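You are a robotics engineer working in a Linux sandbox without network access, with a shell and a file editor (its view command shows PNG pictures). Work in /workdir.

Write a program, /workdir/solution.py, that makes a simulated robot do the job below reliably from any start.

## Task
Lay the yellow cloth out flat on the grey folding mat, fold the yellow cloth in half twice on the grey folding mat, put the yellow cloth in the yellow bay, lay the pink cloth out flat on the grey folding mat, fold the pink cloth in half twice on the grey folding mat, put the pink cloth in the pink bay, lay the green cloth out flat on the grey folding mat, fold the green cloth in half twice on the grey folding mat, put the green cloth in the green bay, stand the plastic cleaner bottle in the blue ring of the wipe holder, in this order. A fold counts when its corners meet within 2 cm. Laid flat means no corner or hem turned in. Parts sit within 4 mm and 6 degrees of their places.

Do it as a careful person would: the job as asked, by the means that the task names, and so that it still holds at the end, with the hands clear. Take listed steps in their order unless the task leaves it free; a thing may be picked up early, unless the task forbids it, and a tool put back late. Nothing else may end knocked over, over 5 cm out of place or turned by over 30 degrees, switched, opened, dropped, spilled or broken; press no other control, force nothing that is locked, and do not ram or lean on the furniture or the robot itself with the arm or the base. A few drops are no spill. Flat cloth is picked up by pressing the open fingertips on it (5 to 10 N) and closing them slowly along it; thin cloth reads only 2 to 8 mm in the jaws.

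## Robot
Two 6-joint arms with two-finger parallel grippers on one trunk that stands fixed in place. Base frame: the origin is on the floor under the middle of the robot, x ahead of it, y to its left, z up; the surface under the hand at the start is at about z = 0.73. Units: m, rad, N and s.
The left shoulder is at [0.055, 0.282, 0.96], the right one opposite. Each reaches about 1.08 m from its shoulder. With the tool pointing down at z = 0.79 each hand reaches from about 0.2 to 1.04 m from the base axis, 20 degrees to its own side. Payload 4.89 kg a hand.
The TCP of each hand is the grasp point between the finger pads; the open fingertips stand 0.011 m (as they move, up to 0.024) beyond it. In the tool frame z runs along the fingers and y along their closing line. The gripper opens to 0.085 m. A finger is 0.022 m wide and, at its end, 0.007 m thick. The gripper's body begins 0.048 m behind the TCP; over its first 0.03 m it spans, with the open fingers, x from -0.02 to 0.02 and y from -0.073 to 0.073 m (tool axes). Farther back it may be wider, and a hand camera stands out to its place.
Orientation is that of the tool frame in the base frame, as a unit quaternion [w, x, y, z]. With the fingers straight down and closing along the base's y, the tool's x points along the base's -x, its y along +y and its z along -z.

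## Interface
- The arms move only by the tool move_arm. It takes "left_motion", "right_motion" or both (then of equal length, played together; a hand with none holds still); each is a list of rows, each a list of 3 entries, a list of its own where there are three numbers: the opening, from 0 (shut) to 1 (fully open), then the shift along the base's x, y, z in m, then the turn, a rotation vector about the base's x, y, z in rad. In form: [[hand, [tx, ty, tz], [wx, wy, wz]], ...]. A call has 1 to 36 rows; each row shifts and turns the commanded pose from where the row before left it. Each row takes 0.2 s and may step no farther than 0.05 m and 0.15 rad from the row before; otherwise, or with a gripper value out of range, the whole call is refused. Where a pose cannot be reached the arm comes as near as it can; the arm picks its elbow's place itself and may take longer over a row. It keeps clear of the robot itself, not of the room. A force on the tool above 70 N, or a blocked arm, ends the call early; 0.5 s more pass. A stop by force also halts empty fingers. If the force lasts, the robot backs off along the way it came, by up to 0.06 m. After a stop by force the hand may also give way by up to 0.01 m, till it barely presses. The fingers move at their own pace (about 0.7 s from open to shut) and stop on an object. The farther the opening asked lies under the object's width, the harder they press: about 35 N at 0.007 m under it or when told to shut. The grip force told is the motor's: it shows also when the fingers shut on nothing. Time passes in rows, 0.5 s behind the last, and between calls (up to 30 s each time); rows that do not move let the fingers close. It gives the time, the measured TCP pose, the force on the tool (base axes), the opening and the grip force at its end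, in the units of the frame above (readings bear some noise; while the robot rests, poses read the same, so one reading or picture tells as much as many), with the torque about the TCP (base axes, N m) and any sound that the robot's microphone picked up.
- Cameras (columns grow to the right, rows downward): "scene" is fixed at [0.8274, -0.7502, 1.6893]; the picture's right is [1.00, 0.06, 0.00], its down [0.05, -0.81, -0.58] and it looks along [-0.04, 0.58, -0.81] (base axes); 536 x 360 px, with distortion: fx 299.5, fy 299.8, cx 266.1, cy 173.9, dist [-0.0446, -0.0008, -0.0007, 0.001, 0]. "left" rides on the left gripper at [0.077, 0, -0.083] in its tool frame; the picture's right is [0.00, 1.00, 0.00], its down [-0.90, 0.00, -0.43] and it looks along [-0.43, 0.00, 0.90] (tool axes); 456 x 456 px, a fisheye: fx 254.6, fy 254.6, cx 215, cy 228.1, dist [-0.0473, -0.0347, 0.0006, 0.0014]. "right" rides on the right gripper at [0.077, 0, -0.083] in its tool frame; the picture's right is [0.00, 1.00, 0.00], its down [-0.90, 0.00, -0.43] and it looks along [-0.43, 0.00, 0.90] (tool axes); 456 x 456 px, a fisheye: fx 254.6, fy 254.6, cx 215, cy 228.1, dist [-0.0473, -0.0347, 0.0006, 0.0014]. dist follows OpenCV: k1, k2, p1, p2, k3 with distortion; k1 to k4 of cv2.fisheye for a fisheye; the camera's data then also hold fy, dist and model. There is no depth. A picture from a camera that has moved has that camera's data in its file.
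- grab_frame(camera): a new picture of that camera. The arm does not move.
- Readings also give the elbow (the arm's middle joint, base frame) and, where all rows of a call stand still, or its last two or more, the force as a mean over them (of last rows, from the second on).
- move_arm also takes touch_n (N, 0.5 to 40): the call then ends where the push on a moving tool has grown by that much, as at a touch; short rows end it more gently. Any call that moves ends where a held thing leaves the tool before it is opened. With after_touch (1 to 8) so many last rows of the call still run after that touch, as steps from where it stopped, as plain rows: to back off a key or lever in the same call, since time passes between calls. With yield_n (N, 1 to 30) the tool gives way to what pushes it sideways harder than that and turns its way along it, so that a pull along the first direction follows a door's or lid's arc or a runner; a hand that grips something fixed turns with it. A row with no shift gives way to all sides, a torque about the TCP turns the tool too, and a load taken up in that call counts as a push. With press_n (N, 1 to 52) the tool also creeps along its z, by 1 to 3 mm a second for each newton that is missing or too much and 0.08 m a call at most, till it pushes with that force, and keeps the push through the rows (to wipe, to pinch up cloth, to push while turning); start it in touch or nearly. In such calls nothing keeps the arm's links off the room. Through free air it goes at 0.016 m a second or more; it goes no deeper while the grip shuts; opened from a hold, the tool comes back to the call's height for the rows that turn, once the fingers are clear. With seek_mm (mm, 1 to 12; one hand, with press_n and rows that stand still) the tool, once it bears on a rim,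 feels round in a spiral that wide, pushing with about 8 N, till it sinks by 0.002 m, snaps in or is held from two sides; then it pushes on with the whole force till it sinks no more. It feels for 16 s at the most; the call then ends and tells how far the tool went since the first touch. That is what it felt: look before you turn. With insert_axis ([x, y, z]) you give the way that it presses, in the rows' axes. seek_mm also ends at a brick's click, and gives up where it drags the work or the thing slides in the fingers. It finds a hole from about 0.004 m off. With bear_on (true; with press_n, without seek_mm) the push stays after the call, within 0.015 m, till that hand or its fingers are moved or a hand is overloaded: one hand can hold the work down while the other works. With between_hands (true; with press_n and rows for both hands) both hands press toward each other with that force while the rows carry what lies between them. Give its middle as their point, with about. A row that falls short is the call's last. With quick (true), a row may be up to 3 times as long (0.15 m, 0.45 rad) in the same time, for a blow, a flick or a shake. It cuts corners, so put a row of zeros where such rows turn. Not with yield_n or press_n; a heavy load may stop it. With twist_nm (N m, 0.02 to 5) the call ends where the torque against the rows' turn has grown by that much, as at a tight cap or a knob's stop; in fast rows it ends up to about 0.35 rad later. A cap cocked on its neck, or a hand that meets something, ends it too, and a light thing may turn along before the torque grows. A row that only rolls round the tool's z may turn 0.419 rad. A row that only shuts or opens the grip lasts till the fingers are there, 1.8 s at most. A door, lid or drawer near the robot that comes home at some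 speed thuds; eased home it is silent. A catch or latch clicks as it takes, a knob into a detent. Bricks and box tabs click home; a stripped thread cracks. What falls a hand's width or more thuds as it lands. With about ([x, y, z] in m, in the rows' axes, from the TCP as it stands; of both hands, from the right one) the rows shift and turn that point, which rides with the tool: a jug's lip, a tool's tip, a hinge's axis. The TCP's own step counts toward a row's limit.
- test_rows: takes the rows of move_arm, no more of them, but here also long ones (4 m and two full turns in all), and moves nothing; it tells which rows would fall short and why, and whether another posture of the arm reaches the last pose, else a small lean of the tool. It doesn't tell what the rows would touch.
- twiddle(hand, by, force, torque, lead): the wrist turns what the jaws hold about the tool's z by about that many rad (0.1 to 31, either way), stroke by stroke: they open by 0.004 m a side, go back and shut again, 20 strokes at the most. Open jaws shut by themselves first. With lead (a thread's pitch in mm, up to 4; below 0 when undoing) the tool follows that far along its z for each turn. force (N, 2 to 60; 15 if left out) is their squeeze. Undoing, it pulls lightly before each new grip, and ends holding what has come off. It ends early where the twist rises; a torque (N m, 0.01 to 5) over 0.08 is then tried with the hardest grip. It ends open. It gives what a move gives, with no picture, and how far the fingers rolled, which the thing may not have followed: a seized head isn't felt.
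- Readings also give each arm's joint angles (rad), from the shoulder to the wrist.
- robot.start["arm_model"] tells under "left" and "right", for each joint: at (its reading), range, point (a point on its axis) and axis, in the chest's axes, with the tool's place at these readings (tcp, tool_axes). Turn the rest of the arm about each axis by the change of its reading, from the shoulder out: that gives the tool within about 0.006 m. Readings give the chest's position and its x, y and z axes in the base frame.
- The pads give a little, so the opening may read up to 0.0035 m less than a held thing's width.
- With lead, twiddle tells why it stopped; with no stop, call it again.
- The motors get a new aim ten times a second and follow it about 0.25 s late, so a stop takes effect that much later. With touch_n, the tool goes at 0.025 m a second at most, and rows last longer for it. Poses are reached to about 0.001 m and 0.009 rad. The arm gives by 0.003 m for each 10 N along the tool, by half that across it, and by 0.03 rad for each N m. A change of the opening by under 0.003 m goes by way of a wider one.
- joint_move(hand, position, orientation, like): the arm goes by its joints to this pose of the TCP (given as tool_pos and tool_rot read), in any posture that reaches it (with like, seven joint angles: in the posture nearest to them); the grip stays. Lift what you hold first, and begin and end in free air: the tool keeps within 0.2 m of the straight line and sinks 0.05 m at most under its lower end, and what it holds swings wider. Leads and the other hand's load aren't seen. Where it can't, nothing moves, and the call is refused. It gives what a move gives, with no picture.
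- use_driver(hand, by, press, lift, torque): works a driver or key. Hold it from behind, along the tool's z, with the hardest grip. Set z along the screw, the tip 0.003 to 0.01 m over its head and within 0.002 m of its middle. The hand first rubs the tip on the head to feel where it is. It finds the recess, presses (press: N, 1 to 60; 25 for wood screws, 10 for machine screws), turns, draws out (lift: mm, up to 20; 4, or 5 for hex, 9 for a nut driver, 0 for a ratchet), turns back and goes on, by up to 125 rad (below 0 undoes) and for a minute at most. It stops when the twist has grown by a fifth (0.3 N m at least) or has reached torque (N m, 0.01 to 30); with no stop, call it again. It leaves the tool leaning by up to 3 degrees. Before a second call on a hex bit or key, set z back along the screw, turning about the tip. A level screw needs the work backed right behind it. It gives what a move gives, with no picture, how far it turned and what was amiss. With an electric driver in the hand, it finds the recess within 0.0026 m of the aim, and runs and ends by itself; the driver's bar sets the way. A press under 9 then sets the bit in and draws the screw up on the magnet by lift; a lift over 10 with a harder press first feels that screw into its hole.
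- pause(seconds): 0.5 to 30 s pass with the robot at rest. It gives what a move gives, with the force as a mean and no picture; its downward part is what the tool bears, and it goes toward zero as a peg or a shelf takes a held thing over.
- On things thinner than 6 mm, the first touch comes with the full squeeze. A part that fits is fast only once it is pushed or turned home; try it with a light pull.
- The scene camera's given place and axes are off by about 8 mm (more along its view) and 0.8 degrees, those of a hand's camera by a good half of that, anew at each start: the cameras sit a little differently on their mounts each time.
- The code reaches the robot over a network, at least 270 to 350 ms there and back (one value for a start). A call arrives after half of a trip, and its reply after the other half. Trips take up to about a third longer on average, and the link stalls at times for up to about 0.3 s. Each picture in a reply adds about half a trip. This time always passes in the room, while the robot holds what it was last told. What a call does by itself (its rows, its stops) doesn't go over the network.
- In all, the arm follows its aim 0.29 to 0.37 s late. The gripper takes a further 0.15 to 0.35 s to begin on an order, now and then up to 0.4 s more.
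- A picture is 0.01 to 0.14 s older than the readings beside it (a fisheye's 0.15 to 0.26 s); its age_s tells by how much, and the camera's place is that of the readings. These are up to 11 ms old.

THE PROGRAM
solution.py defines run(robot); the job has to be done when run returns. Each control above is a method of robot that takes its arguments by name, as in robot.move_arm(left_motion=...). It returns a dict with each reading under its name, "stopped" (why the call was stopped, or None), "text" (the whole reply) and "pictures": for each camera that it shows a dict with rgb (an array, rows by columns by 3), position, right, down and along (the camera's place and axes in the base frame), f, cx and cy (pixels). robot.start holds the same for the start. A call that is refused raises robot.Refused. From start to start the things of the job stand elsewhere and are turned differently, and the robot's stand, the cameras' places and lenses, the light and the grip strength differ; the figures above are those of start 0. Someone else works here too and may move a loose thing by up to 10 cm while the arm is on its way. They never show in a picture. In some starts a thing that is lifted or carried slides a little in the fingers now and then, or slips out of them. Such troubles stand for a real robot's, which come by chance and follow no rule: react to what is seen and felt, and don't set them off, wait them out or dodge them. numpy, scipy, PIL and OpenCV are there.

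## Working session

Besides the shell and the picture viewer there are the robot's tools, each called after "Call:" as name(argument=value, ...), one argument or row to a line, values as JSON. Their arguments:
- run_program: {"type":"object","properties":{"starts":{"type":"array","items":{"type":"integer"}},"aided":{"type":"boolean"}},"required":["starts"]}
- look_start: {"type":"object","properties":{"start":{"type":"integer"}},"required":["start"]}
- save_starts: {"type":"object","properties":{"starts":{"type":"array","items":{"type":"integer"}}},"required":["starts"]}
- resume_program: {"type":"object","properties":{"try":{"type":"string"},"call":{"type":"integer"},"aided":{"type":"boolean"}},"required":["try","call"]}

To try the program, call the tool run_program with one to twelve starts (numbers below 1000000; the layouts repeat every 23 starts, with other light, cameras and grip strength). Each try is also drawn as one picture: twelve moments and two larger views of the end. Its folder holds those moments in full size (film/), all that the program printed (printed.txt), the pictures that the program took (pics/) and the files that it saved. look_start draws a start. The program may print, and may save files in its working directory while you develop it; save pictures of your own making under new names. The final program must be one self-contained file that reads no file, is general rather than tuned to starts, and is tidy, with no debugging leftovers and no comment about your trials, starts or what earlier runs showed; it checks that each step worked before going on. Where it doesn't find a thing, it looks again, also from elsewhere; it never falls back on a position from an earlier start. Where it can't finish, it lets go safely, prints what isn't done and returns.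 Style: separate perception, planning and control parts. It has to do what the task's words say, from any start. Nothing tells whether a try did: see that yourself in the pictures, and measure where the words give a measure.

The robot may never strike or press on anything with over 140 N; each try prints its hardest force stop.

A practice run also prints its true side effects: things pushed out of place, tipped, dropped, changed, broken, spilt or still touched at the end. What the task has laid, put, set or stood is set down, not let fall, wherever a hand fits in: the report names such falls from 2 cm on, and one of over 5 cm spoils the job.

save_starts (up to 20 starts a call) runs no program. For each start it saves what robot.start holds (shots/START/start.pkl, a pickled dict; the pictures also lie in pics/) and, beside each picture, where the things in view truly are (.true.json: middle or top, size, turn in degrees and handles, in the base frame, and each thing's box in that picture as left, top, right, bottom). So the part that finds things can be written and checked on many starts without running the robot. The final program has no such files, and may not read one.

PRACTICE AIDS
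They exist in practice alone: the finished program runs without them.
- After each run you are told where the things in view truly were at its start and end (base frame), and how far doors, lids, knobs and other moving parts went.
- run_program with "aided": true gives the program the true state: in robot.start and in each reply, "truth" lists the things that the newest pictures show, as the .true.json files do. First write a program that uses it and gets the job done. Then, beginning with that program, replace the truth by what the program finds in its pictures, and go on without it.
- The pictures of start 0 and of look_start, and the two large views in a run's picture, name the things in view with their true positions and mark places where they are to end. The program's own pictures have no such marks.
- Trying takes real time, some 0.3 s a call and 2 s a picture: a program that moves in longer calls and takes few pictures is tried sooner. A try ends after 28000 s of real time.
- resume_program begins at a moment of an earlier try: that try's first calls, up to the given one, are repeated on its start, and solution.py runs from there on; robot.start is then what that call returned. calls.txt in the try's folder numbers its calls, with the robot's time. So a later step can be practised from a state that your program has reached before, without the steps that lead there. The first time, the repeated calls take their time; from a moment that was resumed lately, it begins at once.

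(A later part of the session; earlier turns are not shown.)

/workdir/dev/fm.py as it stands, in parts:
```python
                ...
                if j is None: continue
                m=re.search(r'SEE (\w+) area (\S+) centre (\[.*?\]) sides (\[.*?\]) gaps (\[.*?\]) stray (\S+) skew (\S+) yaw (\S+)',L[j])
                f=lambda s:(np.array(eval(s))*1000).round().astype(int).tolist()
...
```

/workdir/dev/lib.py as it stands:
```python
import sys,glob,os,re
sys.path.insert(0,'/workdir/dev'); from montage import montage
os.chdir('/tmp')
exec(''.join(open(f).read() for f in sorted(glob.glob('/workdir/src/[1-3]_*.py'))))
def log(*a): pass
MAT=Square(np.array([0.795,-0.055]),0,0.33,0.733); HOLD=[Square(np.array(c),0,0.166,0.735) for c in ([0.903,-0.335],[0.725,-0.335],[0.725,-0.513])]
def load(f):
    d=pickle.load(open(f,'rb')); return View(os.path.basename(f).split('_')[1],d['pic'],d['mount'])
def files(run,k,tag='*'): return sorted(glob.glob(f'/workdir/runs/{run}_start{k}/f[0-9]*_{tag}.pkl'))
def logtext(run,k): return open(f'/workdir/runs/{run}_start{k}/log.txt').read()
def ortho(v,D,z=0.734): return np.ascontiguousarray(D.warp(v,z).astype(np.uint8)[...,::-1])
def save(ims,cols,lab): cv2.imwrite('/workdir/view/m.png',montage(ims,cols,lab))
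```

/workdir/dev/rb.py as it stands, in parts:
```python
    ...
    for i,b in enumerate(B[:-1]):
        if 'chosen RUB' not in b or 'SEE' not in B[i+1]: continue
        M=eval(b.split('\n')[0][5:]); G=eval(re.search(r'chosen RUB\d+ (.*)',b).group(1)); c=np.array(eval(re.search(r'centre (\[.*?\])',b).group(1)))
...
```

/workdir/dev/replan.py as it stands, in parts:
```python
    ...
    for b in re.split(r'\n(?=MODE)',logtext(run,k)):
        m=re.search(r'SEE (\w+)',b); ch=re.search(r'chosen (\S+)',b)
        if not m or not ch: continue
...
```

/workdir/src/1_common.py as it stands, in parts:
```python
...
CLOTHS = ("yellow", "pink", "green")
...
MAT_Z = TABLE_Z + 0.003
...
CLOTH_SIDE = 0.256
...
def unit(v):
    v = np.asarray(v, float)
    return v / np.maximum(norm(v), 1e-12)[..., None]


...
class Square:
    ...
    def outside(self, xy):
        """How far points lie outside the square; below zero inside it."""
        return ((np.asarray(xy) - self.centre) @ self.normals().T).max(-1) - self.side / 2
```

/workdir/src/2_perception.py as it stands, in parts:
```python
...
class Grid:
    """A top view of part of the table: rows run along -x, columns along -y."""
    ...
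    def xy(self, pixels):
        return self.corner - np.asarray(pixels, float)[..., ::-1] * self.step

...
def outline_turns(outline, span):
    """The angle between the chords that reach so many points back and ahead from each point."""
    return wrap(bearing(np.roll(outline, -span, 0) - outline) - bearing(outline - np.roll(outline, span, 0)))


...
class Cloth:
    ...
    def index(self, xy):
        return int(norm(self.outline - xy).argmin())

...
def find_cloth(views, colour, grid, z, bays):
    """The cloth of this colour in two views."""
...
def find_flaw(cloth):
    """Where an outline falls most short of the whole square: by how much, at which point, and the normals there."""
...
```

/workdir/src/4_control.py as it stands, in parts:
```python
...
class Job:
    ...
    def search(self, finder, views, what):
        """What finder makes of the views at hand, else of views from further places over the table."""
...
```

View /workdir/view/m.png

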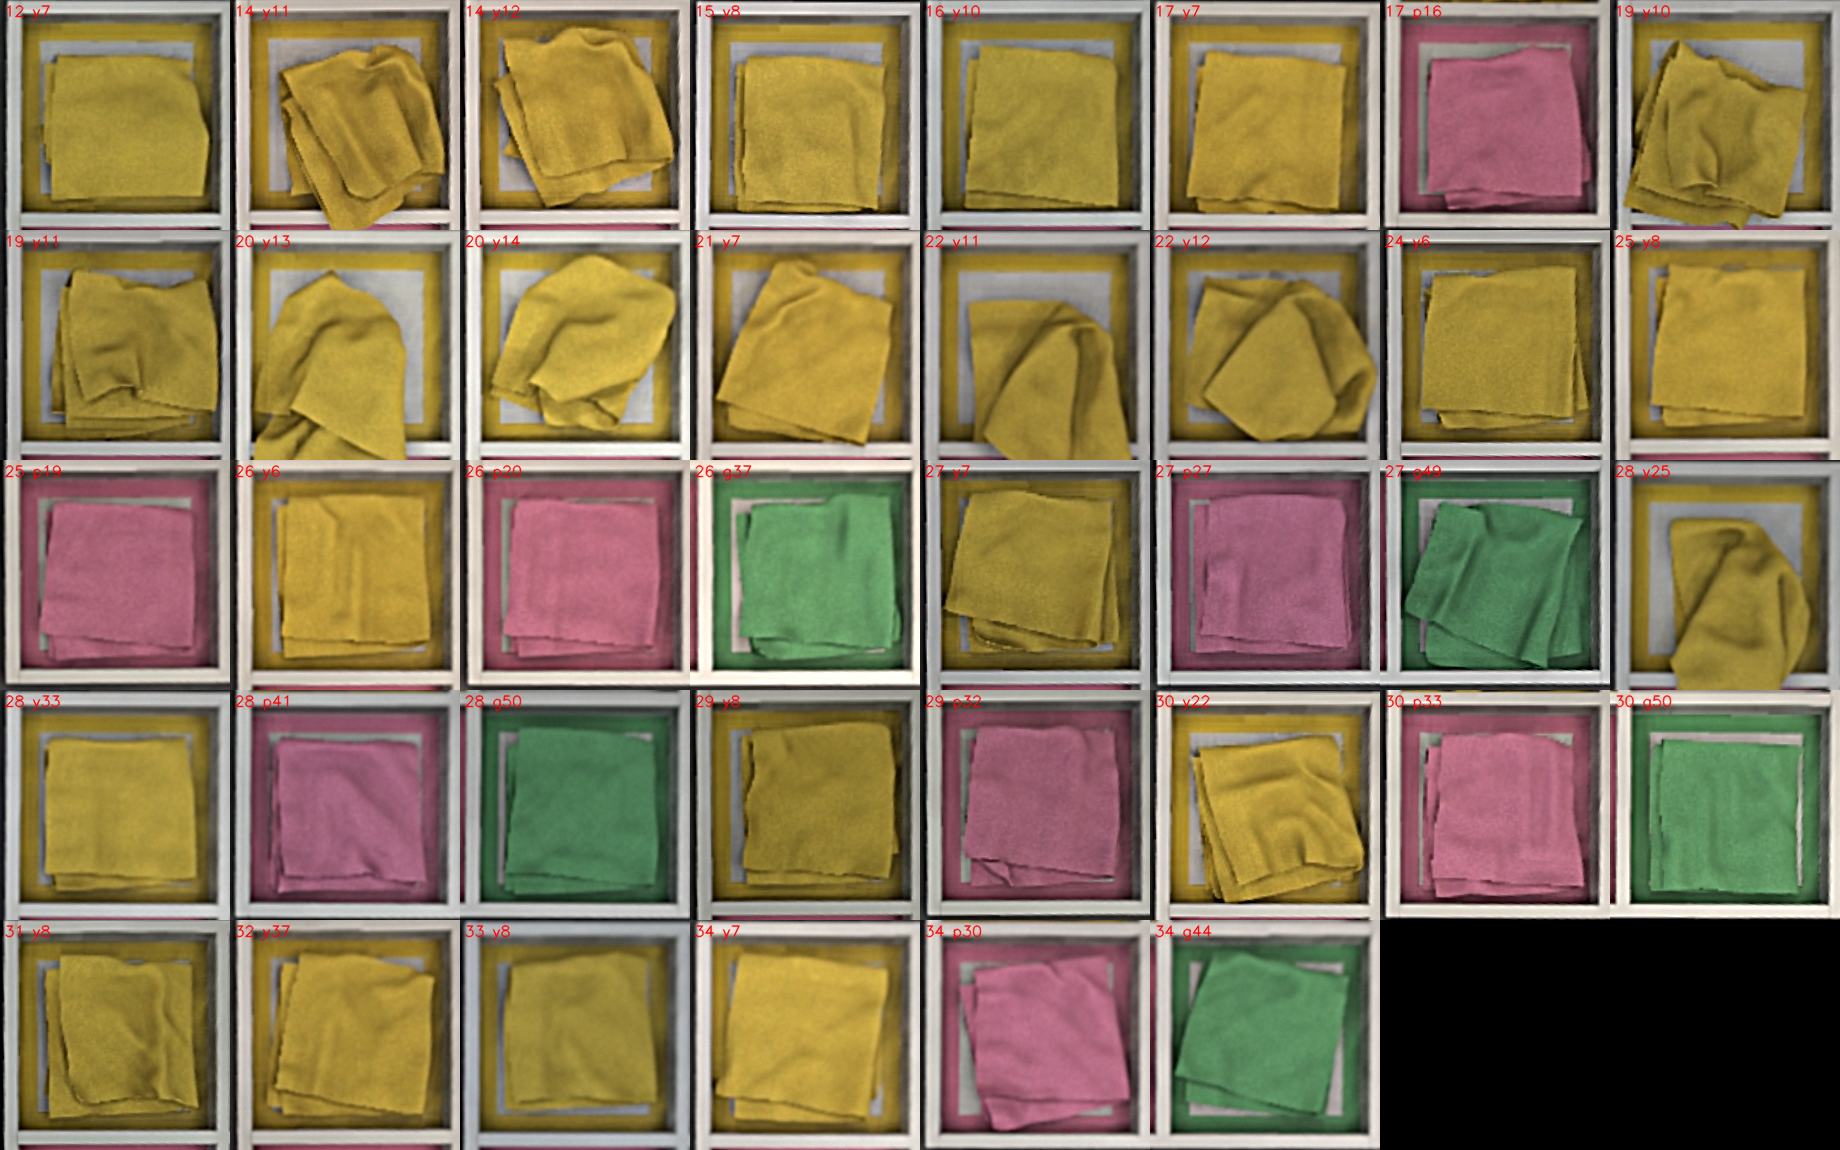

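```bash
cd /workdir; cat dev/acts.py; cat dev/f3.py; cat dev/seq.py; python3 dev/acts.py 016 > /tmp/a16.txt; python3 - <<'E'
import re,collections
T=open('/tmp/a16.txt').read()
T=re.sub(r'X\(the fingers.*?\)','Xmiss',T); T=re.sub(r'X\(slip\)','Xslip',T); T=re.sub(r'X\(the cloth might.*?\)','Xcover',T); T=re.sub(r'X\(stopped in row \d+ \(\w+ hand\): the f\w*\)','Xforce',T)
c=collections.Counter(); n=collections.Counter()
for l in T.split('\n'):
    w=[re.sub(r'^[ypg]\d+:','',x) for x in l.split()[1:]]; w=[re.sub(r'RUB\d+','RUB',x) for x in w]
    for a,b in zip(w,w[1:]): c[a,b]+=1; n[a]+=1
for a,k in n.most_common(): print(a,k,[(b,v) for (x,b),v in c.most_common() if x==a])
E
```

```text
"""python3 dev/acts.py RUN : the actions of each start, one line each"""
import sys,glob,re
for d in sorted(glob.glob(f'/workdir/runs/{sys.argv[1]}_start*'),key=lambda d:int(d.split('start')[-1])):
    out=[]
    for l in open(d+'/log.txt',errors='ignore'):
        if l.startswith('SEE'): tag=l.split()[1]
        if l.startswith('chosen'): out.append((tag+':' if not out or out[-1].startswith('ST') or l.split()[1] in ('F1','F2','ST') else '')+re.sub(r'[\d.]{4}$','',l.split()[1]).replace('_',''))
        if l.startswith('SETBACK'): out.append('X('+('slip' if 'left the' in l or 'slipped' in l else 'miss' if 'nothing' in l else l[8:48].strip())+')')
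        if l.startswith('Traceback'): out.append('CRASH')
    print(d.split('start')[-1],' '.join(out))
"""python3 dev/f3.py RUN S lo hi [mode]: second folds: peeks (peel, ridge, unpeel), hanging, result, bay"""
exec(open('/workdir/dev/lib.py').read())
run=sys.argv[1]; S=int(sys.argv[2]); lo,hi=int(sys.argv[3]),int(sys.argv[4]); sel=sys.argv[5] if len(sys.argv)>5 else '.'; ims=[];lab=[]; rows=[]
Z=np.zeros((S,S,3),np.uint8)
def sharp(g,a=1.2): g=g.astype(np.float32); return np.clip(g+a*(g-cv2.GaussianBlur(g,(0,0),5)),0,255).astype(np.uint8)
def top(k,tag,c,h,z=0.737):
    F=files(run,k,tag)
    return sharp(ortho(load(F[-1]),Grid(c,h,2*h/S),z)) if F else Z
for d in sorted(glob.glob(f'/workdir/runs/{run}_start*'),key=lambda d:int(d.split('start')[-1])):
    k=d.split('start')[-1]; B=re.split(r'\n(?=MODE)',logtext(run,k))
    for i,b in enumerate(B):
        if 'chosen F2' not in b or i+1>=len(B): continue
        tag=re.search(r'SEE (\w+)',b).group(1); m=re.search(r'SEE (\w+) area \S+ centre (\[.*?\])',B[i+1]); M=eval(b.split('\n')[0][5:])
        if not m: continue
        ok=bool(re.search('FOLDS 2|PRACTICE|no practice',B[i+1]))
        if sel=='bad' and ok or sel=='ok' and not ok: continue
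        gaps=' '.join('/'.join('%.1f'%(1000*g) for g in eval(x).values()) for x in re.findall(r'PINCH (.*)',b))
        Ln=b[b.rindex('PINCH'):].splitlines() if 'PINCH' in b else []
        lift='/'.join('%.1f'%(1000*float(l.split()[-2])) for l in Ln[2:4] if ' gap ' in l)
        rows.append((M.get('hem'),k,tag,M,ok,gaps,lift,m,'SETBACK' in b))
rows.sort(key=lambda r:r[0])
for hem,k,tag,M,ok,gaps,lift,m,x in rows[lo:hi]:
    P=files(run,k,'p'+tag); n=len(P); hang=[f for f in P[-2:] if 'left' in f] if any('right' in f for f in P) else []; P=P[:-2] if hang else P
    for j in range(3):
        ims.append(cv2.resize(sharp(load(P[j]).rgb[150:330,125:305,::-1]),(S,S),interpolation=cv2.INTER_CUBIC) if j<len(P) else Z); lab.append([f"{k} {tag} {M.get('peel')}",gaps,lift][j])
    ims.append(cv2.resize(load(hang[0]).rgb[106:406,65:365,::-1],(S,S),interpolation=cv2.INTER_CUBIC) if hang else Z); lab.append('')
    ims.append(top(k,'c'+m.group(1),np.array(eval(m.group(2))),0.09) if not x else Z); lab.append('OK' if ok else 'X' if x else 'no')
    
print(len(rows)); save(ims,10,lab)
"""python3 dev/seq.py RUN STEP COLS starts... : one top view per SEE, with the grips chosen next"""
exec(open('/workdir/dev/lib.py').read())
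run,step,cols=sys.argv[1],float(sys.argv[2]),int(sys.argv[3]); ims=[];lab=[]
for k in sys.argv[4:]:
    k,_,pat=k.partition(':')
    L=logtext(run,k).splitlines(); n0=len(ims)
    for i,l in enumerate(L):
        if not l.startswith('SEE') or not re.search(pat,l.split()[1]): continue
        looks=[int(x.split()[1]) for x in L[:i] if x.startswith('look')][-2:]
        v=load(glob.glob(f'/workdir/runs/{run}_start{k}/f{looks[0]:03d}_*.pkl')[0])
        c=np.array(eval(re.search(r'centre (\[.*?\])',l).group(1))); c=np.array([0.785,-0.045]) if len([x for x in L[:i] if x.startswith('look') and x.split()[-1]==l.split()[1]])==2 else c
        D=Grid(c,[0.175,0.195],step); im=ortho(v,D); t=''
        for x in L[i+1:]:
            if x.startswith('SEE'): break
            if x.startswith('chosen'):
                for h,(p,a) in eval(x[x.index('{'):]).items():
                    p=np.array(p); q=lambda u:tuple(np.round(D.pixels(u)).astype(int).tolist())
                    cv2.line(im,q(p-0.014*perp(heading(a))),q(p+0.014*perp(heading(a))),(255,0,0) if h=='left' else (0,0,255),2)
                t+=' '+x.split()[1]
            if x.startswith('PINCH'): t+=' g'+'/'.join('%.1f'%(1000*g) for g in eval(x[6:]).values())
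            if x.startswith('STRETCH'): t+=' D%d'%(1000*float(x.split()[1]))
            if x.startswith('SETBACK'): t+=' X'
        cv2.putText(im,t,(0,im.shape[0]-5),0,0.42,(255,255,255),2,cv2.LINE_AA); cv2.putText(im,t,(0,im.shape[0]-5),0,0.42,(0,0,0),1,cv2.LINE_AA)
        ims.append(im); lab.append(k+' '+l.split()[1]+' '+l.split()[3][2:])
    if not pat:
        while len(ims)%cols: ims.append(ims[0]*0); lab.append('')
save(ims,cols,lab)
T 168 [('T', 69), ('S', 56), ('Xslip', 25), ('K', 10), ('P2', 3), ('Xmiss', 2), ('P1', 2), ('P0', 1)]
TOW 168 [('RUB', 58), ('P2V', 55), ('F1', 49), ('Xforce', 3), ('P1', 3)]
P2V 123 [('TOW', 117), ('Xcover', 3), ('S', 1), ('Xslip', 1), ('P2', 1)]
S 118 [('P1', 29), ('S', 27), ('Xslip', 13), ('K', 11), ('P2D', 9), ('P2V', 8), ('T', 7), ('P2', 6), ('Xmiss', 3), ('P0', 2), ('RUB', 2), ('Xforce', 1)]
RUB 78 [('P2V', 35), ('F1', 22), ('RUB', 19), ('P1', 1), ('P2D', 1)]
F1 71 [('F2', 65), ('S', 3), ('P2', 2), ('K', 1)]
F2 65 [('ST', 43), ('T', 12), ('Xmiss', 7), ('Xforce', 2), ('Xslip', 1)]
P1 60 [('P2D', 20), ('P2V', 17), ('P1', 6), ('Xslip', 4), ('S', 4), ('K', 3), ('RUB', 2), ('P2', 1), ('Xforce', 1), ('Xmiss', 1), ('P0', 1)]
Xslip 55 [('T', 26), ('S', 12), ('K', 5), ('Xslip', 4), ('P2', 3), ('P1', 3), ('P0', 1), ('P2V', 1)]
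P2D 51 [('TOW', 48), ('Xmiss', 1), ('P1', 1), ('Xslip', 1)]
ST 42 [('T', 39), ('C', 3)]
K 37 [('P1', 8), ('K', 6), ('P2D', 6), ('P2V', 5), ('P2', 4), ('S', 4), ('Xslip', 2), ('Xmiss', 1), ('T', 1)]
P2 22 [('P2D', 12), ('P2V', 4), ('S', 2), ('P1', 2), ('K', 1), ('Xslip', 1)]
Xmiss 15 [('S', 6), ('T', 4), ('P1', 2), ('P2', 1), ('K', 1), ('Xslip', 1)]
Xforce 7 [('TOW', 3), ('Xslip', 2), ('P1', 1), ('P2', 1)]
P0 5 [('P2D', 3), ('Xslip', 1), ('P1', 1)]
Xcover 3 [('P1', 2), ('S', 1)]
C 3 [('S', 2), ('T', 1)]
```

```bash
cd /workdir; python3 dev/seq.py 016 0.0015 7 '61:y(4[9]|5[0-9]|6[0-2])$' '67:y(5[1-9]|6[0-4])$' '69:y(1[4-9]|2[0-7])$'
```

```text
(no output)
```

View /workdir/view/m.png

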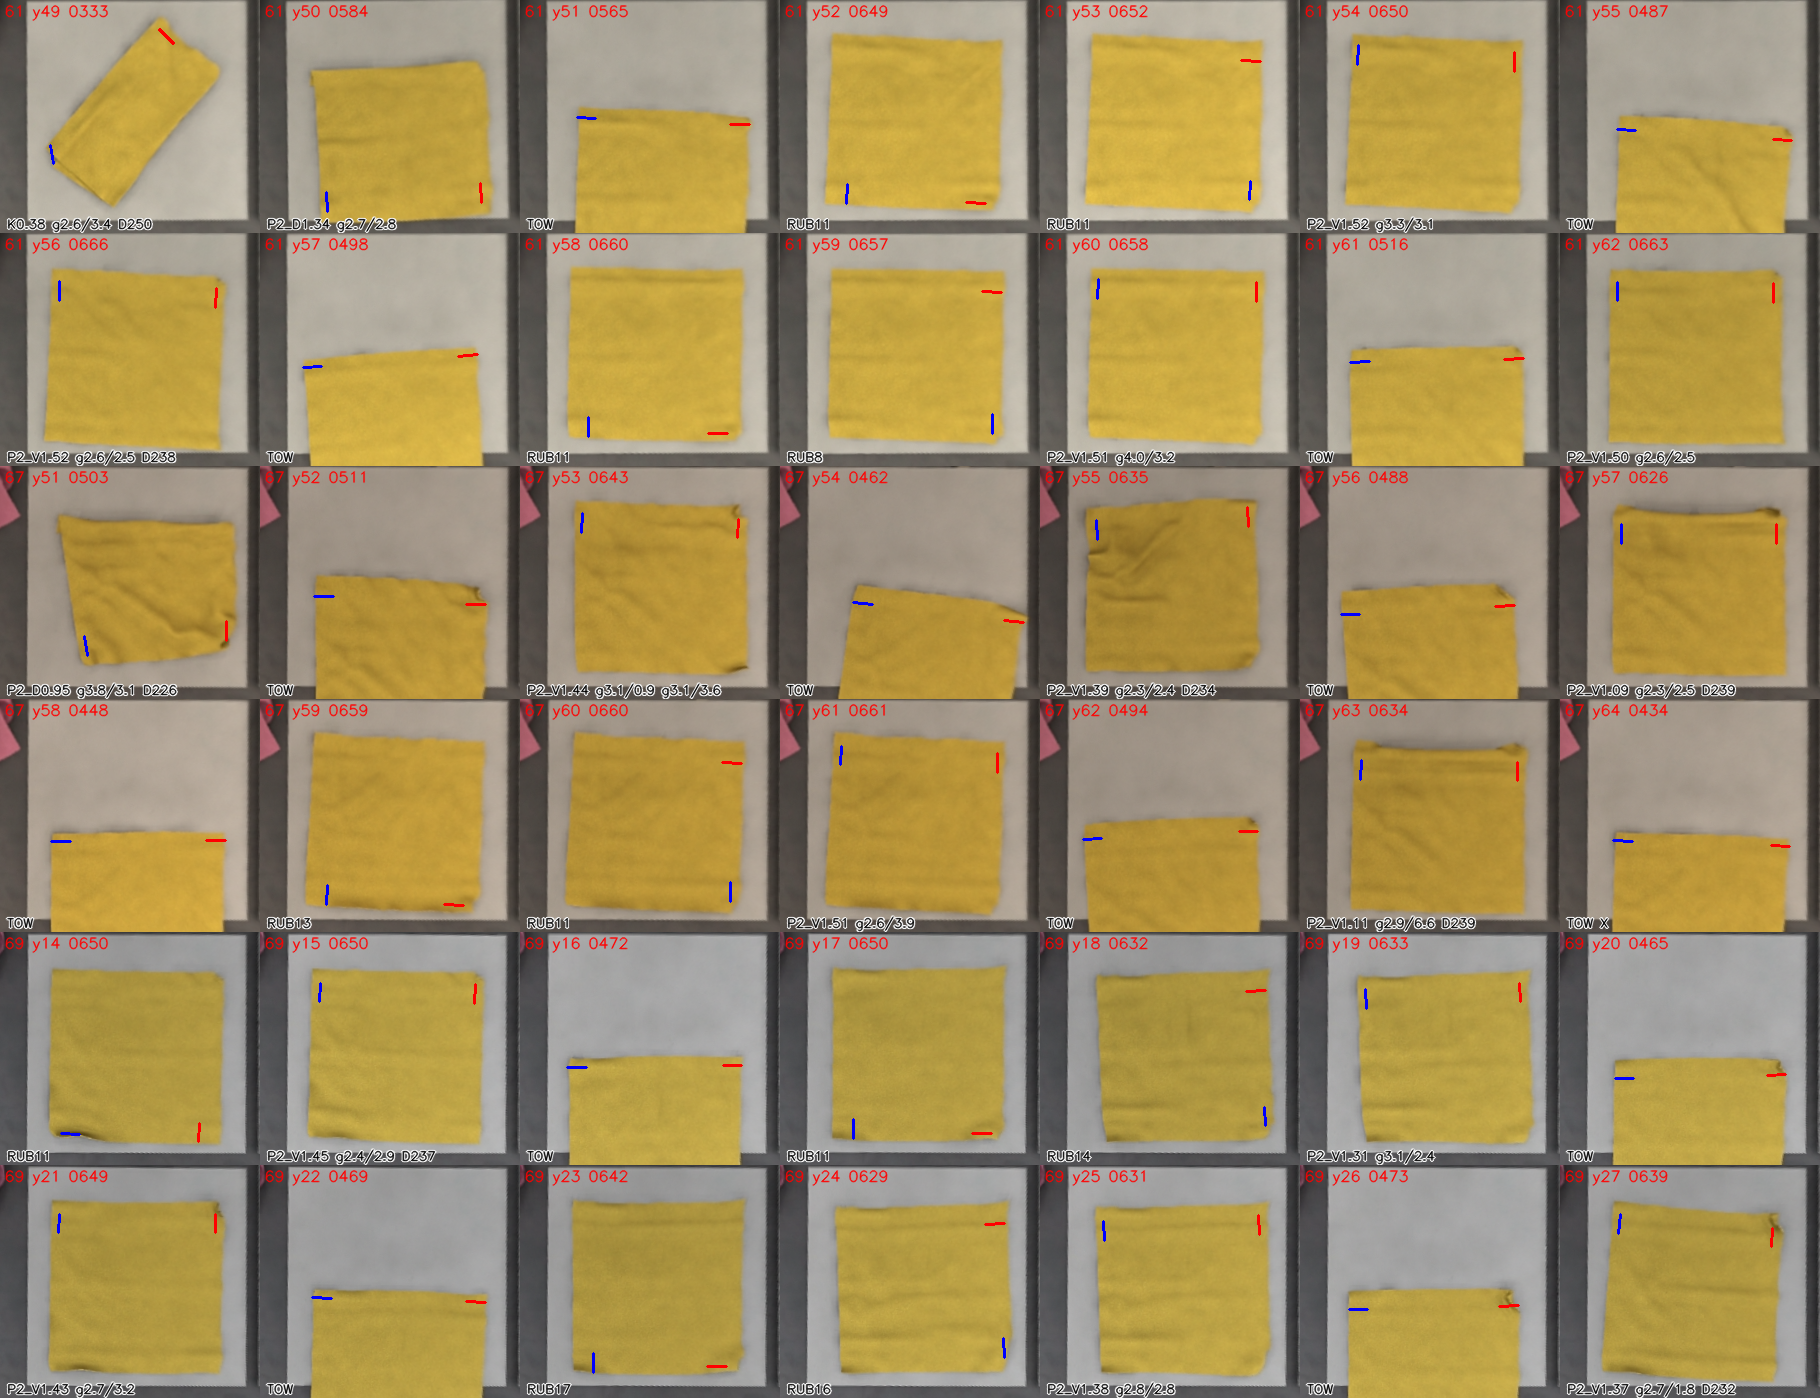

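```bash
cd /workdir; cat > dev/ears.py <<'E'
"""python3 dev/ears.py RUN S COLS k:regex ...: the worst flaw of nearly flat cloths, zoomed"""
exec(open('/workdir/dev/lib.py').read())
run=sys.argv[1]; S=int(sys.argv[2]); ims=[];lab=[]
def sharp(g,a=1.5): g=g.astype(np.float32); return np.clip(g+a*(g-cv2.GaussianBlur(g,(0,0),8)),0,255).astype(np.uint8)
bays=dict(zip(CLOTHS,HOLD))
for k in sys.argv[4:]:
    k,_,pat=k.partition(':'); B=re.split(r'\n(?=MODE)',logtext(run,k))
    for b in B:
        m=re.search(r'SEE (\w+) area (\S+) centre (\[.*?\])',b)
        if not m or not re.search(pat,m.group(1)) or float(m.group(2))<0.058 or eval(m.group(3))[0]<0.75: continue
        tag=m.group(1); V=[load(f) for f in files(run,k,tag) if 'scene' not in f][:2]; col=CLOTHS['ypg'.index(tag[0])]
        c=find_cloth(V,col,Grid(eval(m.group(3)),0.25,0.001),MAT_Z,bays); d,xy,n=find_flaw(c)
        v=min(V,key=lambda v:abs(v.place[1]-xy[1])); ch=re.search(r'chosen (\S+)',b)
        ims.append(sharp(ortho(v,Grid(xy-0.015*sum(n),0.035,0.07/S)))); lab.append(f"{k} {tag} {ch.group(1)[:5] if ch else ''} {c.quad.gaps.max()*1000:.0f}")
print(len(ims)); save(ims,int(sys.argv[3]),lab)
E
python3 dev/ears.py 016 170 11 '61:y(5[0-9]|6[0-9]|7[0-9]|8)' '67:y(5[1-9]|6[0-9]|7[0-9]|8[0-9])$' '69:y(1[4-9]|2[0-9]|3[0-9]|4[0-3])$' '70:y(3[0-9]|4[0-9]|5[0-4])$'
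```

```text
75
```

View /workdir/view/m.png

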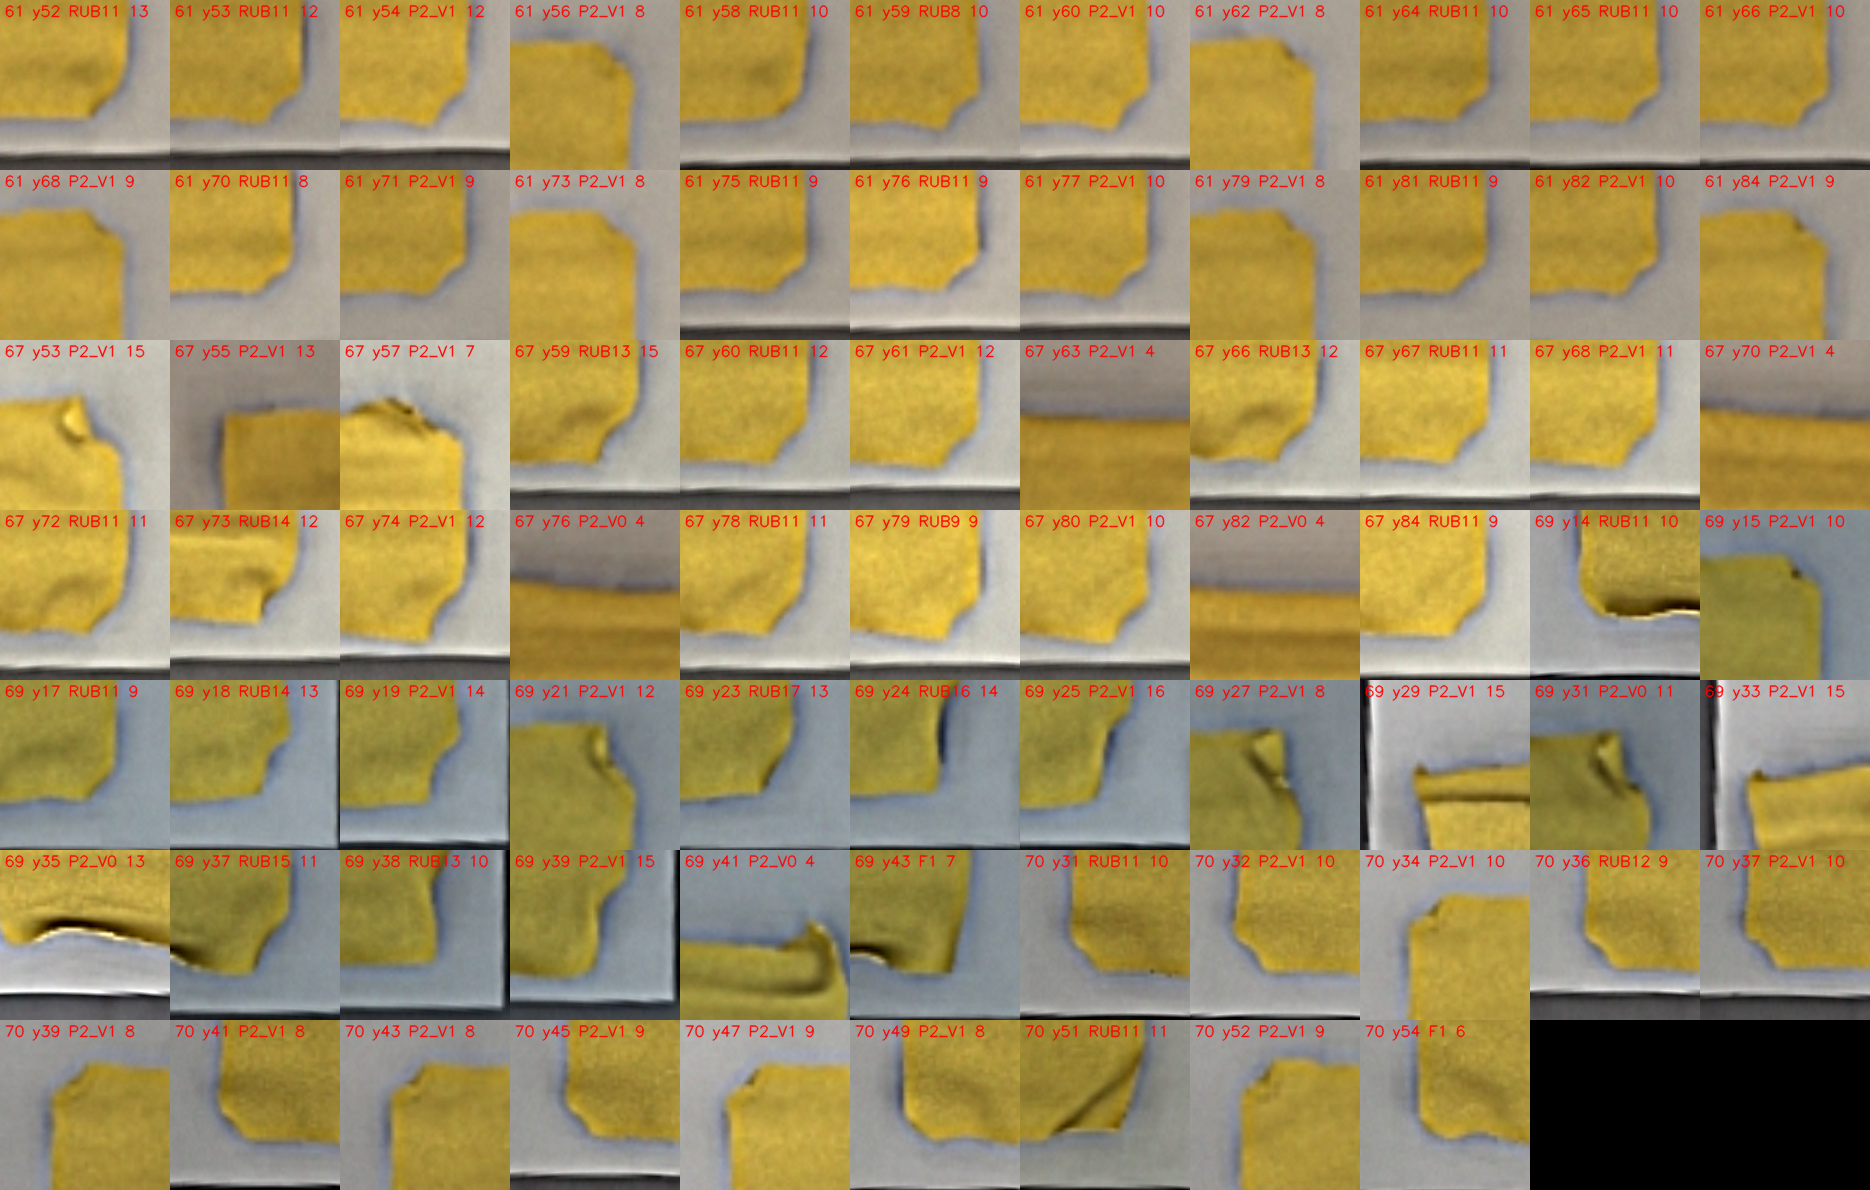

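```bash
cd /workdir; cat > dev/rb2.py <<'E'
"""python3 dev/rb2.py RUN S COLS lo hi: first rubs, before and after, zoomed, and what followed"""
exec(open('/workdir/dev/lib.py').read())
run=sys.argv[1]; S=int(sys.argv[2]); ims=[];lab=[]; rows=[]
def sharp(g,a=1.5): g=g.astype(np.float32); return np.clip(g+a*(g-cv2.GaussianBlur(g,(0,0),8)),0,255).astype(np.uint8)
bays=dict(zip(CLOTHS,HOLD))
for d in sorted(glob.glob(f'/workdir/runs/{run}_start*')):
    k=d.split('start')[-1]; B=re.split(r'\n(?=MODE)',logtext(run,k))
    for a,b,c in zip(B,B[1:],B[2:]):
        if 'chosen RUB' in b and 'SEE' in c: rows.append((k,a,b,c))
print(len(rows))
for k,a,b,c in rows[int(sys.argv[4]):int(sys.argv[5])]:
    m=re.search(r'SEE (\w+) area (\S+) centre (\[.*?\])',b); tag=m.group(1); tag2=re.search(r'SEE (\w+)',c).group(1)
    V=[load(f) for f in files(run,k,tag) if 'scene' not in f][:2]; W=[load(f) for f in files(run,k,tag2) if 'scene' not in f][:2]; col=CLOTHS['ypg'.index(tag[0])]
    cl=find_cloth(V,col,Grid(eval(m.group(3)),0.25,0.001),MAT_Z,bays); d,xy,n=find_flaw(cl)
    name=lambda t:(re.findall(r'chosen (\S+)',t)+[''])[0]
    for X,t in ((V,f'{k} {tag} {name(b)}'),(W,name(c)[:5])):
        v=min(X,key=lambda v:abs(v.place[1]-xy[1])); ims.append(sharp(ortho(v,Grid(xy-0.02*sum(n),0.045,0.09/S)))); lab.append(t)
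save(ims,int(sys.argv[3]),lab)
E
python3 dev/rb2.py 016 135 14 0 80
```

```text
78
```

View /workdir/view/m.png

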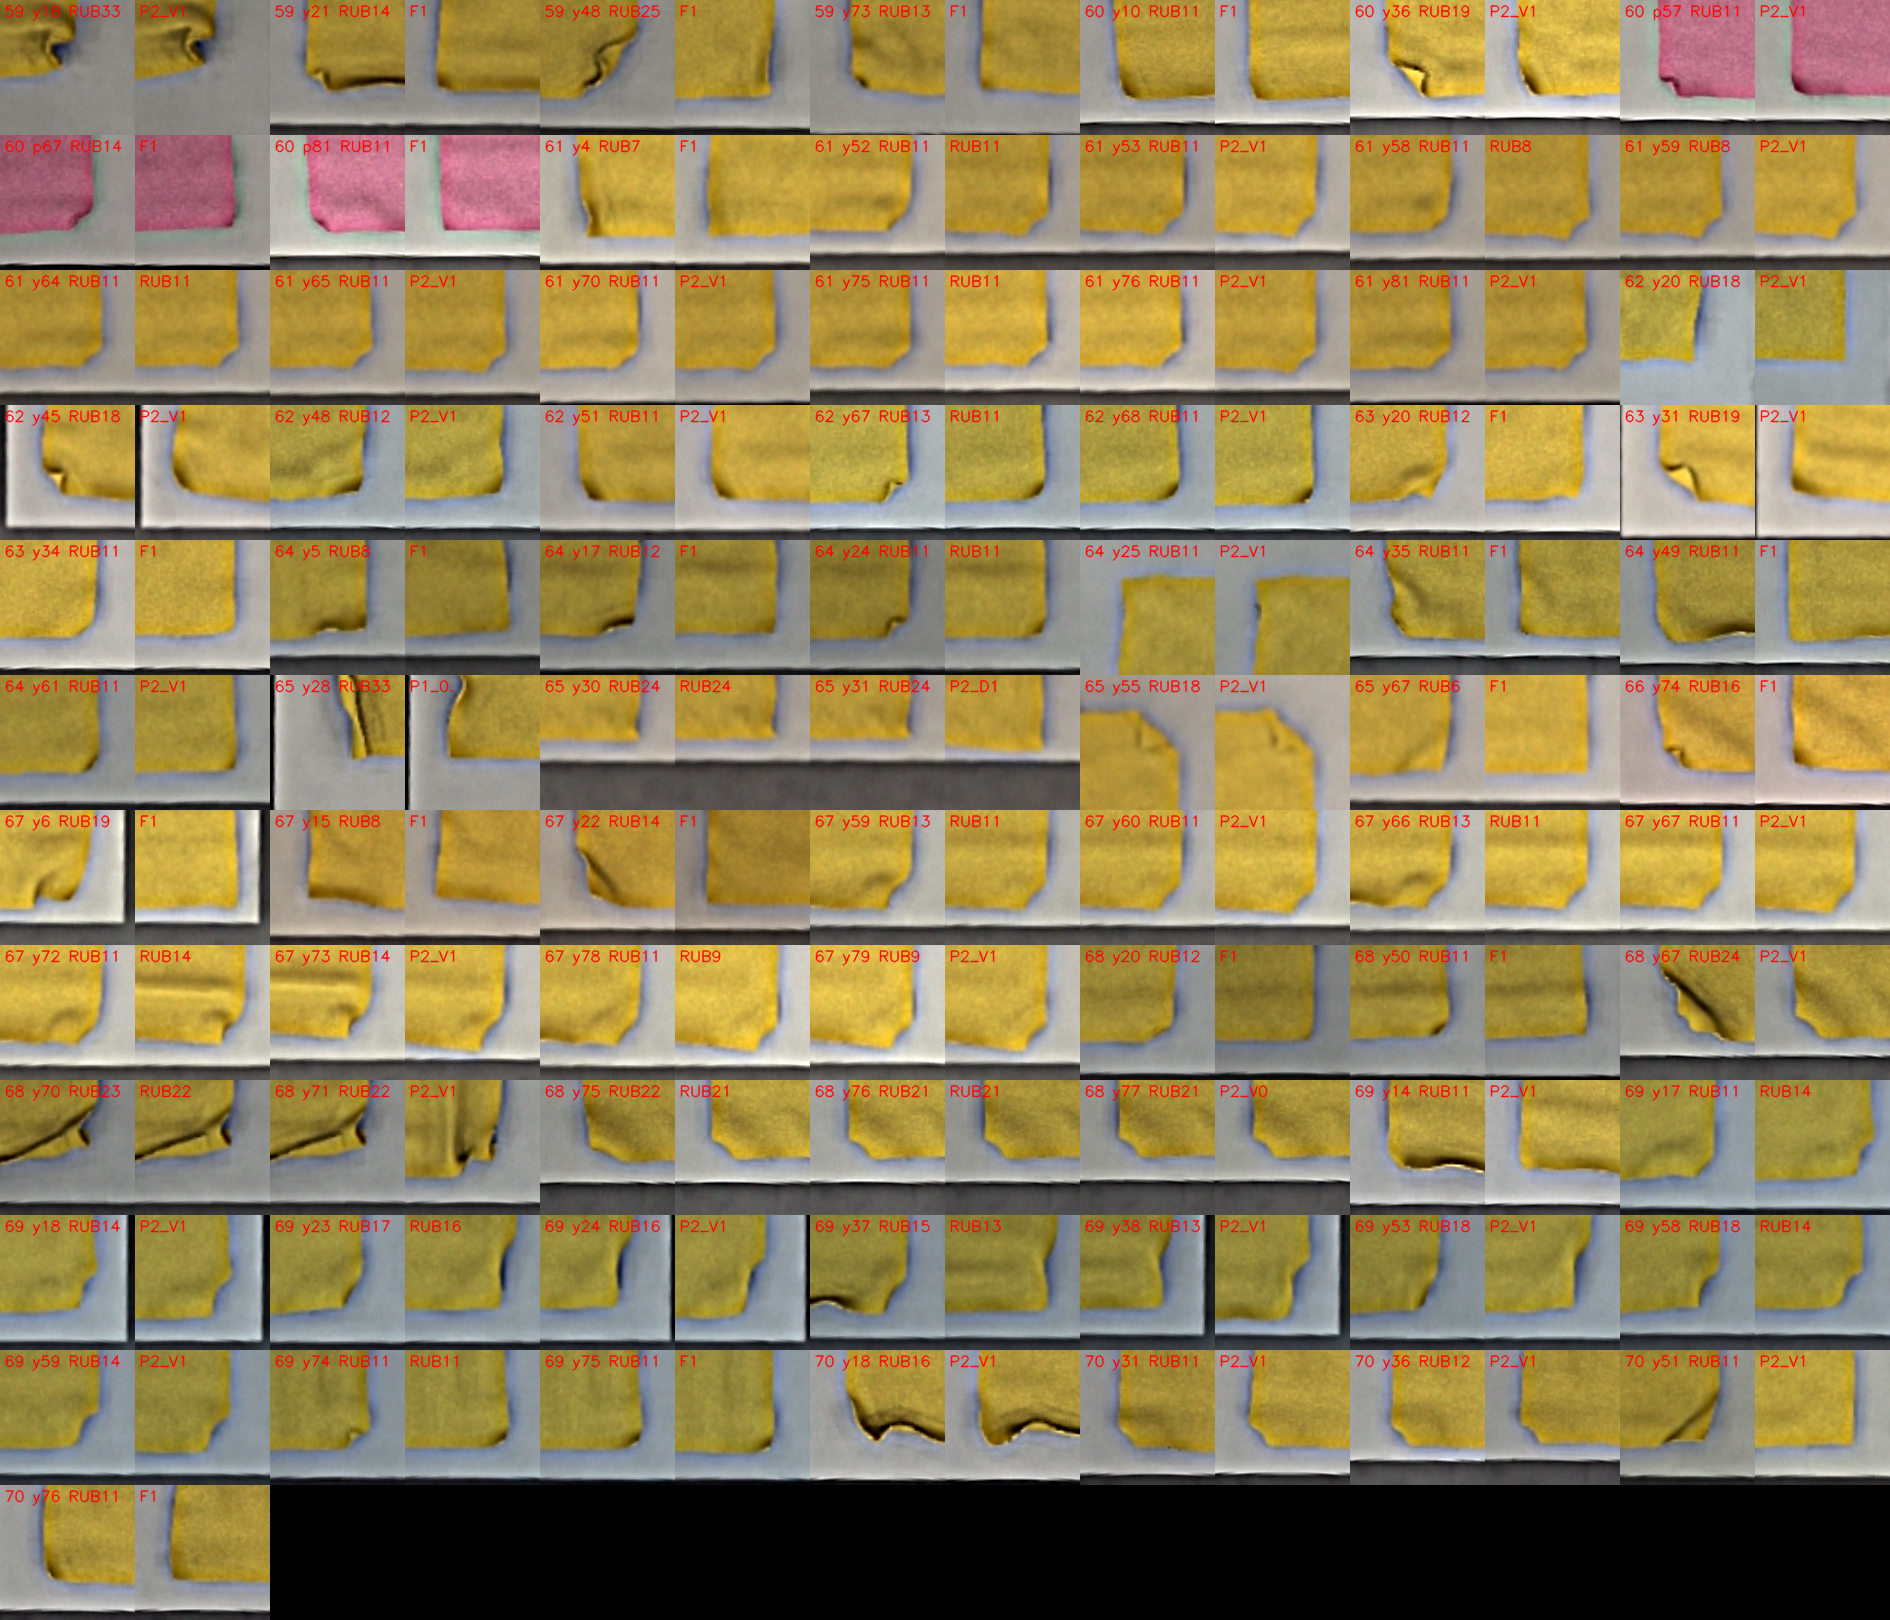

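```bash
cd /workdir; cat > dev/nf.py <<'E'
"""caches the nearly flat states of a run"""
exec(open('/workdir/dev/lib.py').read())
from multiprocessing import Pool
run=sys.argv[1]; bays=dict(zip(CLOTHS,HOLD))
def one(a):
    k,tag,c,prev,nxt=a
    V=[load(f) for f in files(run,k,tag) if 'scene' not in f][:2]
    cl=find_cloth(V,CLOTHS['ypg'.index(tag[0])],Grid(c,0.25,0.001),MAT_Z,bays); q=cl.quad
    turn=[outline_turns(cl.outline,11).take(cl.index(x)+np.arange(-20,21),mode='wrap').max() for x in q.corners]
    return dict(k=k,tag=tag,prev=prev,nxt=nxt,sides=q.sides,gaps=q.gaps,stray=q.stray,skew=q.skew,turn=np.array(turn),corners=q.corners,flaw=find_flaw(cl),area=cl.area,out=MAT.outside(q.corners).max())
J=[]
for d in sorted(glob.glob(f'/workdir/runs/{run}_start*')):
    k=d.split('start')[-1]; B=re.split(r'\n(?=MODE)',logtext(run,k)); name=lambda t:(re.findall(r'chosen ([A-Z0-9_]+?[A-Z_]+|F\d|\w)',t)+[''])[0]
    for a,b in zip(B,B[1:]):
        m=re.search(r'SEE (\w+) area (\S+) centre (\[.*?\])',b)
        if m and ('TOW' in name(a) or 'RUB' in name(a)): J.append((k,m.group(1),eval(m.group(3)),name(a),name(b)))
with Pool(8) as p: R=p.map(one,J)
pickle.dump(R,open(f'/tmp/nf{run}.pkl','wb'))
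import collections; C=collections.Counter()
for r in R:
    why=[n for n,t in (('short',r['sides'].min()<=CLOTH_SIDE-0.012),('skew',r['skew']>=0.08),('gap',r['gaps'].max()>=0.008),('stray',r['stray']>=0.009),('blunt',r['turn'].min()<0.95),('out',r['out']>0.003)) if t]
    r['why']=why; C[r['prev'],'+'.join(why)]+=1
pickle.dump(R,open(f'/tmp/nf{run}.pkl','wb'))
for c in sorted(C.items(),key=lambda c:(c[0][0],-c[1])): print(c)
E
nproc; python3 dev/nf.py 016
```

```text
2
(('RUB', ''), 22)
(('RUB', 'gap+blunt'), 19)
(('RUB', 'blunt'), 6)
(('RUB', 'short+gap+stray+blunt'), 6)
(('RUB', 'gap'), 5)
(('RUB', 'short+gap+stray'), 5)
(('RUB', 'gap+stray'), 4)
(('RUB', 'gap+stray+blunt'), 3)
(('RUB', 'short+skew+stray+blunt'), 2)
(('RUB', 'short+skew+gap+stray+blunt'), 1)
(('RUB', 'gap+blunt+out'), 1)
(('RUB', 'short+stray+blunt'), 1)
(('RUB', 'short+skew+gap+blunt'), 1)
(('RUB', 'short+skew+gap+stray'), 1)
(('RUB', 'short+gap+blunt'), 1)
(('TOW', ''), 47)
(('TOW', 'gap+blunt'), 41)
(('TOW', 'blunt'), 22)
(('TOW', 'gap+stray+blunt'), 12)
(('TOW', 'gap'), 7)
(('TOW', 'short+stray+blunt'), 6)
(('TOW', 'short+skew+gap+stray'), 4)
(('TOW', 'short+gap+stray'), 4)
(('TOW', 'gap+stray'), 4)
(('TOW', 'short+stray'), 3)
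(('TOW', 'short+gap+stray+blunt'), 3)
(('TOW', 'short+skew+gap+stray+out'), 2)
(('TOW', 'stray+blunt'), 2)
(('TOW', 'stray'), 2)
(('TOW', 'short+skew+gap+stray+blunt'), 1)
(('TOW', 'short+gap+blunt'), 1)
(('TOW', 'short+skew+blunt'), 1)
(('TOW', 'short+skew+gap+stray+blunt+out'), 1)
(('TOW', 'out'), 1)
(('TOW', 'gap+stray+out'), 1)
(('TOW', 'short'), 1)
(('TOW', 'short+blunt'), 1)
(('TOW', 'short+skew+gap+blunt+out'), 1)
```

```bash
cd /workdir; cat > dev/nf2.py <<'E'
"""python3 dev/nf2.py RUN S COLS why-regex: zoom on the bluntest corner"""
exec(open('/workdir/dev/lib.py').read())
run=sys.argv[1]; S=int(sys.argv[2]); R=pickle.load(open(f'/tmp/nf{run}.pkl','rb')); ims=[];lab=[]
def sharp(g,a=1.5): g=g.astype(np.float32); return np.clip(g+a*(g-cv2.GaussianBlur(g,(0,0),8)),0,255).astype(np.uint8)
R=[r for r in R if re.fullmatch(sys.argv[4],'+'.join(r['why']))]
R.sort(key=lambda r:r['gaps'][r['turn'].argmin() if 'blunt' in r['why'] else r['gaps'].argmax()])
for r in R:
    i=r['turn'].argmin() if 'blunt' in r['why'] else r['gaps'].argmax(); xy=r['corners'][i]; V=[load(f) for f in files(run,r['k'],r['tag']) if 'scene' not in f][:2]
    v=min(V,key=lambda v:abs(v.place[1]-xy[1])); im=sharp(ortho(v,Grid(xy+0.015*unit(r['corners'].mean(0)-xy),0.035,0.07/S)))
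    cv2.putText(im,f"g{1000*r['gaps'][i]:.1f} t{r['turn'][i]:.2f}",(2,S-5),0,0.45,(255,0,0),1,cv2.LINE_AA)
    ims.append(im); lab.append(f"{r['k']} {r['tag']} {r['prev']}>{r['nxt']}")
print(len(ims)); save(ims,int(sys.argv[3]),lab)
E
python3 dev/nf2.py 016 185 10 'blunt|gap'
```

```text
40
```

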